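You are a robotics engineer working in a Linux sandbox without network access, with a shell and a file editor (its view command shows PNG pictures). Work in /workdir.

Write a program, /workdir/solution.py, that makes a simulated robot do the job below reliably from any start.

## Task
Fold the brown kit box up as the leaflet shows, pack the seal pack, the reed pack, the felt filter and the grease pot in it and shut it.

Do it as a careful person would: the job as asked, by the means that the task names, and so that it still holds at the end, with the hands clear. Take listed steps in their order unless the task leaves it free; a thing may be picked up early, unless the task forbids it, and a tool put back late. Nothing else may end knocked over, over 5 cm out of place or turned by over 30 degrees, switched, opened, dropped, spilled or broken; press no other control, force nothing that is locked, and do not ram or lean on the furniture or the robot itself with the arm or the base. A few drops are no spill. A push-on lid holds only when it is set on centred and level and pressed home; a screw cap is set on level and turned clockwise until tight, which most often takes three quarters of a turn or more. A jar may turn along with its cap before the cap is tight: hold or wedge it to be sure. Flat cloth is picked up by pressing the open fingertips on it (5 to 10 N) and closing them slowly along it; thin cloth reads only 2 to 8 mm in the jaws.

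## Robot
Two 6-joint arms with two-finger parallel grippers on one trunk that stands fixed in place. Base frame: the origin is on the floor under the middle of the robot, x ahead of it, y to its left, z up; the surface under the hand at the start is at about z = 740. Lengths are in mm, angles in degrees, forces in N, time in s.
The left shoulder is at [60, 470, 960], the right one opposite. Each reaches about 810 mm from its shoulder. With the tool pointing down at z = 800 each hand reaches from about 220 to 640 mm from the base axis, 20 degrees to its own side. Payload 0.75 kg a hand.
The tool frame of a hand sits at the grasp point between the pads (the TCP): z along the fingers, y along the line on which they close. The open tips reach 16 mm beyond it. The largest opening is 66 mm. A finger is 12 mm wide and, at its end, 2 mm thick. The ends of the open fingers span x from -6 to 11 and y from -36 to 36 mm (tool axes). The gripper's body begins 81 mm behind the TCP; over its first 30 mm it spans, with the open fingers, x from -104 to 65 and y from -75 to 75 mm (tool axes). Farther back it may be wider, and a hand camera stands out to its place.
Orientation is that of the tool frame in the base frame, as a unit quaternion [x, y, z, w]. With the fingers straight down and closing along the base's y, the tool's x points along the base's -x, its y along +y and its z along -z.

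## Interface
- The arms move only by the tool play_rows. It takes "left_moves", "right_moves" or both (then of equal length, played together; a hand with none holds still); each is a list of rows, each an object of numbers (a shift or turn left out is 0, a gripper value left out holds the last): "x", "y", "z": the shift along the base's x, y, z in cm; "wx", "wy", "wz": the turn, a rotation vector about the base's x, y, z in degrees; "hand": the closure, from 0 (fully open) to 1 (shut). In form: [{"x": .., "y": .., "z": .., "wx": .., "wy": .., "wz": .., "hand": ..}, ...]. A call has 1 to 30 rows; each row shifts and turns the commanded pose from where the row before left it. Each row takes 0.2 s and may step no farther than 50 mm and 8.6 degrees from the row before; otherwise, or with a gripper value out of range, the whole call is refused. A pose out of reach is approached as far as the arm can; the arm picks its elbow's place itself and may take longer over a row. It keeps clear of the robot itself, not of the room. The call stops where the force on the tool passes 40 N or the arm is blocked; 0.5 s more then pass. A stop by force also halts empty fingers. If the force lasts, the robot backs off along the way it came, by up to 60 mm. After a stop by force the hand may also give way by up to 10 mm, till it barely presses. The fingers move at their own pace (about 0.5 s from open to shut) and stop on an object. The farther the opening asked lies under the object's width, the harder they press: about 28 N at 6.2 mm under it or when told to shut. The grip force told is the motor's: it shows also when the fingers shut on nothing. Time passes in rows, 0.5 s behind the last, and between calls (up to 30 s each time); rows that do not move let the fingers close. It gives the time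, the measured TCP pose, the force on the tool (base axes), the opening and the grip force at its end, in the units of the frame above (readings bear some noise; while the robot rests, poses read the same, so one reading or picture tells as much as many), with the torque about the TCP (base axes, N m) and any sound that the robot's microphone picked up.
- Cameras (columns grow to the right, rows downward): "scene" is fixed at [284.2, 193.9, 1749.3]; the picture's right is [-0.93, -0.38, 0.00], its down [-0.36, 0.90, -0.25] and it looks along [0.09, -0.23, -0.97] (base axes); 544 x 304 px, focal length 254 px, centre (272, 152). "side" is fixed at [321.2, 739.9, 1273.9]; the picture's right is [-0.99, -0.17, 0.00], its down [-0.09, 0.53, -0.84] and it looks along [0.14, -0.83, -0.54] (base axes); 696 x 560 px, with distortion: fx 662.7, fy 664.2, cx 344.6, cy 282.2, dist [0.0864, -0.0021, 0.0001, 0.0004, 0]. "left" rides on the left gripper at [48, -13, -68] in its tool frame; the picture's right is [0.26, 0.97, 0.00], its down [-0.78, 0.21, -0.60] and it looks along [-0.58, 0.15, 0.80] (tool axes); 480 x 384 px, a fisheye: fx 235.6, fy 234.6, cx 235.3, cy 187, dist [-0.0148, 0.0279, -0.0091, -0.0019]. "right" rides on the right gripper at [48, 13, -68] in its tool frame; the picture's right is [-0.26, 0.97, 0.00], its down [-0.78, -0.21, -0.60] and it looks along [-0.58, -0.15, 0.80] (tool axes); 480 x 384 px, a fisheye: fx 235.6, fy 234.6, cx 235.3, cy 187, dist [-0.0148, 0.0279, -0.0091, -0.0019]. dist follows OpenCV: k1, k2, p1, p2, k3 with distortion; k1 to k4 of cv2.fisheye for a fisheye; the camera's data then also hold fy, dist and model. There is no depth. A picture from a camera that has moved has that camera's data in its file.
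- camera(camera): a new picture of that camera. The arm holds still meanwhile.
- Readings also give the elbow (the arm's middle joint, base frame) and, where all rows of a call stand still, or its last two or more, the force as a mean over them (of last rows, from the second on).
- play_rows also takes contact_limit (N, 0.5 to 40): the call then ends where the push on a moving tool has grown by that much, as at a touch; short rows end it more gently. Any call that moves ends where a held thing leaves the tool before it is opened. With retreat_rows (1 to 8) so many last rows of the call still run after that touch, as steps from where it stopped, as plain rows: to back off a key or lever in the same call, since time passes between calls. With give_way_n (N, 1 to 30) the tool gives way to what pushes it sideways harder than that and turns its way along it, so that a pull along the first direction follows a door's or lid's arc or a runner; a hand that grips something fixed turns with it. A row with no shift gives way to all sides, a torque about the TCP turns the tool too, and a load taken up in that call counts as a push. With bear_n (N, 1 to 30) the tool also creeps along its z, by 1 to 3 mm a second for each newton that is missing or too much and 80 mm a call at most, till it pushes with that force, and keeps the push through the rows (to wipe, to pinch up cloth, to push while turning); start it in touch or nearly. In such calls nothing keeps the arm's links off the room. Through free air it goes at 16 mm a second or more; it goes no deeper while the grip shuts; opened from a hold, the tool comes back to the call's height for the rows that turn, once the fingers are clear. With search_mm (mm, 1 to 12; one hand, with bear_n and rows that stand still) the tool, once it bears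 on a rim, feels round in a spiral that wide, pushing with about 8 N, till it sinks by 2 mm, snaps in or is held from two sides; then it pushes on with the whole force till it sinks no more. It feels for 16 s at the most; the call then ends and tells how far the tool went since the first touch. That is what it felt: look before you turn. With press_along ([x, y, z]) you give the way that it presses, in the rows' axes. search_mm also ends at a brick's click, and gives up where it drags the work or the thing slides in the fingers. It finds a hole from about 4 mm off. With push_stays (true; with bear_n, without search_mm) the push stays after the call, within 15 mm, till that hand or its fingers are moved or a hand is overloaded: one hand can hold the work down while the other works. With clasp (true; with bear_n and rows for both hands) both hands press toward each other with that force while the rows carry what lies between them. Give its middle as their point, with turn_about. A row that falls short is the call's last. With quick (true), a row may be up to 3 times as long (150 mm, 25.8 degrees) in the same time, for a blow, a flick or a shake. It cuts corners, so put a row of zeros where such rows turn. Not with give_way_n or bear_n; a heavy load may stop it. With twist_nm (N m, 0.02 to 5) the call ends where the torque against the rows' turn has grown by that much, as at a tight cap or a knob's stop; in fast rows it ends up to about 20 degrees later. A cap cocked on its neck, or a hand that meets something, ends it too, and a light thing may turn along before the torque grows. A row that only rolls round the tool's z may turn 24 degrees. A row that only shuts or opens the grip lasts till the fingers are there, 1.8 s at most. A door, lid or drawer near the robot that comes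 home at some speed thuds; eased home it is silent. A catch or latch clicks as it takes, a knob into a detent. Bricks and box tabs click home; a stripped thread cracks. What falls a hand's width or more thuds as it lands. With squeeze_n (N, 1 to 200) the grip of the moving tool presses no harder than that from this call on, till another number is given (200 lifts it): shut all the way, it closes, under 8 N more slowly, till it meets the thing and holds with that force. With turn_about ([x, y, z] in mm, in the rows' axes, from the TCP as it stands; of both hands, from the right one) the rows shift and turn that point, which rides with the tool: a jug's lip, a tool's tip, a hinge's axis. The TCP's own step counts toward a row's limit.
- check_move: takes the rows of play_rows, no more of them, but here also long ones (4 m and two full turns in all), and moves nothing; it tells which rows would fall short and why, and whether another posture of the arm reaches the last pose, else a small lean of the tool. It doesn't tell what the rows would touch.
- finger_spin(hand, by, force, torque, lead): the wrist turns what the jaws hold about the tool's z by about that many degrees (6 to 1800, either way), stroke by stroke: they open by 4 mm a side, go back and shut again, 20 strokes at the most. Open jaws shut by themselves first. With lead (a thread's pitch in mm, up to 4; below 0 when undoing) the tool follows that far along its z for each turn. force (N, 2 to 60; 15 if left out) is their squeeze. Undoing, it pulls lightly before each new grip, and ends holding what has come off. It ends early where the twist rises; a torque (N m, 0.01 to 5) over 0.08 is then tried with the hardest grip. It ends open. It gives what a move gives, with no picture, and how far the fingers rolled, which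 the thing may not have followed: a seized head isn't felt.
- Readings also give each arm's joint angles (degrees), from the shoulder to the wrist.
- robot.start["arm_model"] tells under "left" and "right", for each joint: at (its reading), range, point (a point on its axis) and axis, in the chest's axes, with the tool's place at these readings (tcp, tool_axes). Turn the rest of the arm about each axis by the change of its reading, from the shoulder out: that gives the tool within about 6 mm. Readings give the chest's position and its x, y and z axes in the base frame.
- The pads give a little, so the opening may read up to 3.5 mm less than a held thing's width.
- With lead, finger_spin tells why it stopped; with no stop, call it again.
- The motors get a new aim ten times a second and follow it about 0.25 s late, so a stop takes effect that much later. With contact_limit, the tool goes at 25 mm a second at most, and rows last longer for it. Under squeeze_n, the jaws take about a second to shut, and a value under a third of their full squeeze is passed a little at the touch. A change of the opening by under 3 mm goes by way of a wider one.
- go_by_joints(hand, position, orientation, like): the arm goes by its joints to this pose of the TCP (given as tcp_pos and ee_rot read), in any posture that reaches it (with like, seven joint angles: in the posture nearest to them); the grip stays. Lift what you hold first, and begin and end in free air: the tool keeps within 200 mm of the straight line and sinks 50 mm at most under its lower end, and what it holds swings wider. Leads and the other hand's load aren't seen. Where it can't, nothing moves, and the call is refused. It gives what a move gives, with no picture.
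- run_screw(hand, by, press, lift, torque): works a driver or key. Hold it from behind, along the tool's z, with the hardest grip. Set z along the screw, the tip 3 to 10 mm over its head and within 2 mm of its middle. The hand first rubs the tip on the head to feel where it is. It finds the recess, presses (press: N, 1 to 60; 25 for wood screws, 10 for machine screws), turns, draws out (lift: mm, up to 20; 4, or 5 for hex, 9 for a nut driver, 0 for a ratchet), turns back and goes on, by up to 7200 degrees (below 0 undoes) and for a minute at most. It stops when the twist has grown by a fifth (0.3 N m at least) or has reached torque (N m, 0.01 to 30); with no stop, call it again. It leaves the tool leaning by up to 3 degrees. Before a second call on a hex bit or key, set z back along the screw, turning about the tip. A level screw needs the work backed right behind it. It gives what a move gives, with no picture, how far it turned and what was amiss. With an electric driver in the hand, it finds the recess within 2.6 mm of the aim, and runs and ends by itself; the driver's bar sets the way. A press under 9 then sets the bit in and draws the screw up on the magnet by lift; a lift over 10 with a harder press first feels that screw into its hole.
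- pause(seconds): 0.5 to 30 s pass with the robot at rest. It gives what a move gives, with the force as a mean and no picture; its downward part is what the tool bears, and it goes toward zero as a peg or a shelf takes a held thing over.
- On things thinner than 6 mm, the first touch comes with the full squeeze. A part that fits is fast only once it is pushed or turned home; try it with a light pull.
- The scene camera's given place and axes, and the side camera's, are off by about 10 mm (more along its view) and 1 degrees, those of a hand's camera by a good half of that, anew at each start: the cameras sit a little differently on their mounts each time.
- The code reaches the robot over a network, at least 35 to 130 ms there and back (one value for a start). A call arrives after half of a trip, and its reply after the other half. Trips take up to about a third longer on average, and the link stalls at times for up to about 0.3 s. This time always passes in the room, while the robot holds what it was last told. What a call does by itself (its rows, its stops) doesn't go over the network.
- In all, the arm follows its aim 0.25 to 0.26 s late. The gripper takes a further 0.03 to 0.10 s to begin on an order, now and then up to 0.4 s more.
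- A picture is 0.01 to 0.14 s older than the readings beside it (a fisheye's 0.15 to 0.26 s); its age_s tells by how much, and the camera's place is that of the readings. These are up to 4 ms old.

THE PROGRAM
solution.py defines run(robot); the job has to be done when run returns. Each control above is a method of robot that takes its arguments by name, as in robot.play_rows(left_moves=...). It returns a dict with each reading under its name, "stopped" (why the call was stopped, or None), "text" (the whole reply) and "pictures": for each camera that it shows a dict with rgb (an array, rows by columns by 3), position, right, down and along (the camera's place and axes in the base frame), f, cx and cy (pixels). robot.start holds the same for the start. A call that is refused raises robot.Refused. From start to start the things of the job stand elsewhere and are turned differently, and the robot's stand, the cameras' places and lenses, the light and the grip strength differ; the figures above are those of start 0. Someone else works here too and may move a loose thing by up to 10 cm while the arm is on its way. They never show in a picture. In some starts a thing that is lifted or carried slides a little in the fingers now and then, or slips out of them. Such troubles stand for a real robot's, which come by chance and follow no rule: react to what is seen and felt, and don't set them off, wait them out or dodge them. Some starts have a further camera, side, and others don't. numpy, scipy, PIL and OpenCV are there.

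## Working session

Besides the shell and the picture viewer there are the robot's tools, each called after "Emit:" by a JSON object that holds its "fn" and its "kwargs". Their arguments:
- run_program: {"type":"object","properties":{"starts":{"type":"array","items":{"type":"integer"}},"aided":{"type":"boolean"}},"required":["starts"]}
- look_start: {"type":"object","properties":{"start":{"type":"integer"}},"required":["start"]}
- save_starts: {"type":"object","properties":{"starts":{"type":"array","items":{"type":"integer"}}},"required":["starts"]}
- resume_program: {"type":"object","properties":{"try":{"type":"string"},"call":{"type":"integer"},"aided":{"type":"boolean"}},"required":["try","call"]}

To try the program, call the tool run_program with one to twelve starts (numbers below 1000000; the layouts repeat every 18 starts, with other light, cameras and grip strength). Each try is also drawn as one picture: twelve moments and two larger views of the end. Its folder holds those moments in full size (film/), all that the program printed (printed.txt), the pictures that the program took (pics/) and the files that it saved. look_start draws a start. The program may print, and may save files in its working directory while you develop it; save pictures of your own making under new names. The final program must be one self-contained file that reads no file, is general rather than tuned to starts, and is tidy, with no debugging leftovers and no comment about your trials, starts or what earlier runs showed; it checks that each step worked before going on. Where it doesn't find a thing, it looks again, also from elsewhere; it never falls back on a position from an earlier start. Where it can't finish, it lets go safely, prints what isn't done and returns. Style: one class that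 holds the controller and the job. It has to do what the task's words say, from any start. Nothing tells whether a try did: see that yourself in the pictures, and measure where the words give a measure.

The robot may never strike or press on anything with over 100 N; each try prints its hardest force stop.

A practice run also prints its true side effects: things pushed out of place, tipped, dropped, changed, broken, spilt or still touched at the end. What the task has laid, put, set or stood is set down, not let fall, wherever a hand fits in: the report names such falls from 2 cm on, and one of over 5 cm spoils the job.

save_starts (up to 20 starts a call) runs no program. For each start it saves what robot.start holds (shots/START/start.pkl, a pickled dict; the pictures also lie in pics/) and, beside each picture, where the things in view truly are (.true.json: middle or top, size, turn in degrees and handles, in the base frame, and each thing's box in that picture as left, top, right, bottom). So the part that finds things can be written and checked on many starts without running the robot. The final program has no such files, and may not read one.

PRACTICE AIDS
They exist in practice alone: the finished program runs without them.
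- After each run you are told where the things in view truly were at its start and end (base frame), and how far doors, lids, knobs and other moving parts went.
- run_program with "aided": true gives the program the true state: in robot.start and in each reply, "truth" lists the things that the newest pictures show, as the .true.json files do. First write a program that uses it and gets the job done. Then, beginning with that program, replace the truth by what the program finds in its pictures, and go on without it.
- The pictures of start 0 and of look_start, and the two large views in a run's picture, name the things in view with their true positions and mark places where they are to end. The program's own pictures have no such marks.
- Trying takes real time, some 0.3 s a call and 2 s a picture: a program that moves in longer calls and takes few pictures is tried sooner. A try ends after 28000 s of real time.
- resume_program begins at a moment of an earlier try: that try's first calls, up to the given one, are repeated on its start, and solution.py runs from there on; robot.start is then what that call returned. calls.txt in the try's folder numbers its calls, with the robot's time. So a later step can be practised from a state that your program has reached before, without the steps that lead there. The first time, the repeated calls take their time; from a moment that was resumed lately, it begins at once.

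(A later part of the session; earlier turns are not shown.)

```bash
cd /workdir && ls -la && cat kin.py && cat lib.py && cat solution.py
```

```text
total 52
drwxr-xr-x  9 agent agent 4096 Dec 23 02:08 .
drwxr-xr-x 22 root  root  4096 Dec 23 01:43 ..
drwxr-xr-x  2 agent agent 4096 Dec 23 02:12 __pycache__
drwxr-xr-x  2 agent agent 4096 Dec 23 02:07 dev
-rw-r--r--  1 agent agent 2430 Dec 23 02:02 kin.py
-rw-r--r--  1 agent agent 5773 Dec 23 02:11 lib.py
drwxr-xr-x  2 agent agent 4096 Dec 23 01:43 pics
drwxr-xr-x 13 agent agent 4096 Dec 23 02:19 runs
drwxr-xr-x 20 agent agent 4096 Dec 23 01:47 shots
-rw-r--r--  1 agent agent 1218 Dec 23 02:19 solution.py
drwxr-xr-x  3 agent agent 4096 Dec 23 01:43 start0
drwxr-xr-x  2 agent agent 4096 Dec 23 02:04 tmp
import numpy as np
from scipy.spatial.transform import Rotation as Rot
def rz(a):
    c,s=np.cos(np.radians(a)),np.sin(np.radians(a)); return np.array([[c,-s,0],[s,c,0],[0,0,1]])
def ry(a):
    c,s=np.cos(np.radians(a)),np.sin(np.radians(a)); return np.array([[c,0,s],[0,1,0],[-s,0,c]])
def rx(a):
    c,s=np.cos(np.radians(a)),np.sin(np.radians(a)); return np.array([[1,0,0],[0,c,-s],[0,s,c]])
SH={'left':np.array([60,470,960.]),'right':np.array([60,-470,960.])}
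UP=np.array([60,0,300.]); L1=np.hypot(60,300); L2=300.; L3=199.8; BEND=np.degrees(np.arctan2(60,300))
LO=np.array([-175,-104,15,-175,-105,-175.]); HI=np.array([175,70,178,175,126,175.])
def fk(h,q,full=False):
    A=rz(q[0])@ry(q[1]); e=SH[h]+A@UP; B=A@ry(q[2]); w=e+L2*B[:,2]; R=B@rz(q[3])@ry(q[4])@rz(q[5])
    return (w+L3*R[:,2],R,e,w) if full else (w+L3*R[:,2],R)
def ik(h,p,R):
    w=np.asarray(p)-L3*R[:,2]-SH[h]; r=np.hypot(w[0],w[1]); d=np.hypot(r,w[2])
    e=np.arccos(np.clip((d*d-L1*L1-L2*L2)/(2*L1*L2),-1,1))
    a=np.degrees(np.arctan2(r,w[2])-np.arctan2(L2*np.sin(e),L1+L2*np.cos(e)))
    q=[np.degrees(np.arctan2(w[1],w[0])),a-BEND,np.degrees(e)+BEND]
    M=(rz(q[0])@ry(q[1]+q[2])).T@R
    return np.array(q+list(np.degrees([np.arctan2(M[1,2],M[0,2]),np.arccos(np.clip(M[2,2],-1,1)),np.arctan2(M[2,1],-M[2,0])])))
def qread(h,r):
    q=np.array(r[h+'_joint angles'])[[0,1,3,4,5,6]]
    return q*([-1,1,1,-1,1,-1] if h=='left' else 1)
def tool(az,tilt,yaw):
    ax=np.array([np.sin(np.radians(az)),-np.cos(np.radians(az)),0])
    return Rot.from_rotvec(ax*tilt,degrees=True).as_matrix()@rz(yaw)@np.diag([-1.,1,-1])
def jac(h,q):
    p,R=fk(h,q);J=[]
    for j in range(6):
        d=np.zeros(6);d[j]=1e-3;p2,R2=fk(h,q+d)
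        J.append(np.r_[(p2-p)/1000,Rot.from_matrix(R2@R.T).as_rotvec()]/np.radians(1e-3))
    return np.array(J).T
def tau(h,r):
    return jac(h,qread(h,r)).T@np.r_[r[h+'_wrist_force'],r[h+'_ft_torque']]
def levers(h,q):
    """gravity moment arms (m) about each joint: rows = upper arm, forearm, hand centre, hand x offset"""
    p,R,e,w=fk(h,q,True);B=rz(q[0])@ry(q[1]+q[2]);g=np.array([0,0,-1.])
    ax=[np.array([0,0,1.]),B[:,1],B[:,1],B[:,2],(B@rz(q[3]))[:,1],R[:,2]];o=[SH[h],SH[h],e,w,w,w]
    out=np.zeros(6)
    for m,c,n in((0.79,SH[h]+0.68*(e-SH[h]),2),(0.74,e+0.62*(w-e),4),(0.12,w+45*R[:,2],5),(0.62,w+115*R[:,2]-12*R[:,0],6)):
        for j in range(n): out[j]+=m*9.81*np.cross(c-o[j],g)@ax[j]/1000
    return out
import numpy as np, json, pickle, time
from kin import *
np.set_printoptions(precision=1,suppress=True,linewidth=200)
def unit(v): v=np.asarray(v,float); return v/np.linalg.norm(v)
TIP=np.array([2.5,0,16.])
SAG=np.array([0,.158,.175,.95,.33,.27]); B0=np.array([.13,.4,.57,.17,.2,.27]); B1=np.array([0,.11,0,0,0,0])
OFF={0:{'left':[-1.77,.29,-.17,4.17,-.84,5.77],'right':[.96,.15,.19,-2.17,-.77,-1.82]},
     12:{'left':[2.76,.36,-.23,-6.76,1.82,-.56],'right':[1.01,.32,-.83,-3.52,1.22,-1.41]}}
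def frame(z,x):
    """tool frame from finger direction z and a hint for tool x (side of the small camera)"""
    z=unit(z);y=unit(np.cross(z,x));return np.array([np.cross(y,z),y,z]).T
class Dev:
    def __init__(s,robot,start,resume=None):
        s.robot=robot; s.r=robot.start; s.log=[]; s.truth={}; s.off={h:np.array(v) for h,v in OFF[start].items()}
        s.q={h:qread(h,s.r)+s.off[h] for h in SH}; s.dir={h:np.zeros(6) for h in SH}
        s.cmd={h:fk(h,qread(h,s.r)-SAG*levers(h,s.q[h])) for h in SH}
        s.f=open('log.txt','w'); s.n=0; s.snaps={}
        if resume:
            s.n=resume[1]; s.q,s.dir,s.cmd,s.truth,s.r=pickle.load(open(f'/workdir/runs/{resume[0]}/snaps.pkl','rb'))[s.n]
        s.note(robot.start)
    def snap(s):
        s.n+=1; s.snaps[s.n]=(dict(s.q),dict(s.dir),dict(s.cmd),dict(s.truth),{k:v for k,v in s.r.items() if k!='pictures'})
    def p(s,*a):
        print(*a,file=s.f); s.f.flush()
    def note(s,o):
        for t in o.get('truth') or []: s.truth[t['name'].replace('brown kit box ','')]=t
    def box(s):
        t=s.truth['brown kit box']; return np.array([*t['centre'][:2],740.]),rz(t['yaw'])
    def P(s,p,z,x,hand=None,y=0):
        c,A=s.box(); R=A@frame(z,x); return (c+A@np.array(p,float)-y*R[:,1],R,hand)
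    def pose(s,h,q=None):
        p,R=fk(h,s.q[h] if q is None else q); return p+R@TIP,R
    def go(s,step=25,turn=5,tag='',wait=0,opts={},pre=True,**paths):
        paths={h:(v if isinstance(v,list) else [v]) for h,v in paths.items()}
        rows={h:[] for h in paths}
        def emit(h,q,hand,d):
            g=levers(h,q); s.dir[h]=np.clip(s.dir[h]+d/.15,-1,1)
            c=q-s.off[h]-SAG*g+s.dir[h]*(B0+B1*np.abs(g))
            if (c<LO).any() or (c>HI).any(): s.save(); raise RuntimeError(f'reach {tag} {h} {c}')
            p,R=fk(h,c);p0,R0=s.cmd[h]
            row=dict(zip(['x','y','z','wx','wy','wz'],map(float,[*((p-p0)/10),*Rot.from_matrix(R@R0.T).as_rotvec(degrees=True)])))
            if hand is not None: row['hand']=float(hand)
            rows[h].append(row); s.cmd[h]=(p,R); s.q[h]=q
        for i in range(len(next(iter(paths.values())))):
            seg={}
            for h in paths:
                p,R,hand=(*paths[h][i],None)[:3];p0,R0=s.pose(h)
                q1=ik(h,p-R@TIP,R);w=Rot.from_matrix(R@R0.T).as_rotvec(degrees=True)
                seg[h]=(p0,R0,np.asarray(p)-p0,w,hand,s.q[h],q1)
            n=int(max(max(np.linalg.norm(v[2])/step,np.linalg.norm(v[3])/turn,(np.linalg.norm(v[3])>60)*1.2*np.abs(v[5]-v[6])[3:].max()/turn) for v in seg.values()))+1
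            for h,(p0,R0,d,w,hand,q0,q1) in seg.items():
                for k in range(1,n+1):
                    R=Rot.from_rotvec(w*k/n,degrees=True).as_matrix()@R0
                    q=ik(h,p0+d*k/n-R@TIP,R) if np.linalg.norm(w)<60 else q0+(q1-q0)*k/n
                    if i==0 and k==1 and pre: emit(h,s.q[h],None,q-s.q[h])
                    emit(h,q,hand,q-s.q[h])
        for h in rows: rows[h]+=[{'x':0}]*wait
        N=len(next(iter(rows.values())))
        for i in range(0,N,30):
            s.r=s.robot.play_rows(**{h+'_moves':rows[h][i:i+30] for h in rows},**opts)
            s.note(s.r); s.snap()
            extra=[l for l in s.r['text'].split('\n') if not l.startswith(('left_','right_','chest','clock','stops so')) and 'joints allow' not in l]
            if extra: s.p('  **',extra)
            if 'out of reach' in s.r['text'] or s.r['stopped']: s.save(); raise RuntimeError('reach')
        c,A=s.box()
        for h in (paths if tag is not None else []):
            p,R=s.pose(h,qread(h,s.r)+s.off[h])
            s.p(f"#{s.n} {s.r['clock']:.1f} {tag} {h[0]}",A.T@(p-c),'err',A.T@(p-s.pose(h)[0]),'F',A.T@s.r[h+'_wrist_force'],'op',s.r[h+'_opening'])
        return s.r
    def state(s,c='scene',tag=''):
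        o=s.robot.camera(camera=c); s.note(o); s.snap(); t=s.truth['brown kit box']
        s.p(f'#{s.n}   >>',tag,t['centre'],t['yaw'],t['tilt'],{t['name'][14:]:t['now'] for t in o['truth'] if abs(t.get('now',0))>0.6})
    def pause(s,t): s.r=s.robot.pause(seconds=t); s.snap()
    def save(s): pickle.dump(s.snaps,open('snaps.pkl','wb'))
    def sync(s):
        for h in SH:
            p,R=s.cmd[h]; p=p+[0,0,-15]
            s.r=s.robot.go_by_joints(hand=h,position=list(map(float,p)),orientation=list(map(float,Rot.from_matrix(R).as_quat()))); s.cmd[h]=(p,R)
            s.q[h]=qread(h,s.r)+s.off[h]; s.snap()
            s.p('sync',s.r['clock'],s.r[h+'_tcp_pos']-p,qread(h,s.r)-ik(h,p,R))
    def now(s,h): return s.pose(h,qread(h,s.r)+s.off[h])
    def rel(s,h,d,hand=None,**k):
        p,R=s.pose(h); return s.go(**{h:(p+s.box()[1]@np.array(d,float),R,hand)},**k)
    def touch(s,h,f=2,dz=1.5):
        f0=s.r[h+'_wrist_force'][2];F=[]
        for i in range(14):
            s.rel(h,[0,0,-dz],tag=None,pre=False); F.append((round(s.now(h)[0][2]-740,1).item(),s.r[h+'_wrist_force'][2]))
            if F[-1][1]>min(f0,4)+f: break
        s.p('touch',h,f0,F)
    def grip(s,h,v,n=4,**k):
        v0=1-s.r[h+'_opening']/66
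        s.r=s.robot.play_rows(**{h+'_moves':[{'hand':float(np.clip(v0+(v-v0)*(i+1)/n,0,1))} for i in range(n)]},**k); s.snap()
        c,A=s.box(); s.p(f'#{s.n} grip',A.T@(s.now(h)[0]-c),'F',A.T@s.r[h+'_wrist_force'],s.r[h+'_opening'],s.r[h+'_finger_force'])
import sys,os
sys.path.insert(0,'/workdir')
from lib import *
def run(robot):
    d=Dev(robot,12); d.sync()
    zr=[-.1,-.5,-1]; xr=[1,0,0]
    d.go(right=d.P([30,-55,60],zr,xr,1),left=d.P([30,-230,120],[0,.3,-1],[1,0,0],1))
    d.go(right=d.P([30,-55,13],zr,xr,1),step=10)
    d.touch('right',12,3)
    for name,tilt,x,hand,pre in [('closed45',45,[1,0,0],1,5),('open45',45,[1,0,0],0,5),('open45',45,[1,0,0],0,2),('open20',20,[1,0,0],0,4),('open45roll',40,[1,.5,.5],0,4),('closed20',20,[1,0,0],1,4),('closed0',0,[1,0,0],1,4),('edge30',30,[0,-1,0],1,4),('edge0',0,[0,-1,0],1,4)]:
        z=[0,np.tan(np.radians(tilt)),-1]; Y=-33*np.sign(frame(z,x)[1,1])*(1-hand)
        P=lambda v,h:d.P([20,v,h],z,x,hand,Y)
        d.p('=====',name,pre,'offset',Y*frame(z,x)[:,1])
        d.go(left=P(-203,40),tag=None)
        d.go(left=P(-203,11),step=10,tag=None)
        d.touch('left',1.5,1.2)
        c,A=d.box(); p,R=d.pose('left'); h0=(p+Y*R[:,1]-c)[2]
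        d.go(left=P(-196,h0+1.5),step=3,tag='near')
        d.go(left=P(-194+pre,h0+1.5),step=3,tag='push')
        d.go(left=P(-193+pre,h0+13),step=4,tag='lift'); d.state('left')
        d.go(left=[P(-210,h0+13),P(-210,40)],step=10,tag=None); d.state('left')
    d.save()
```

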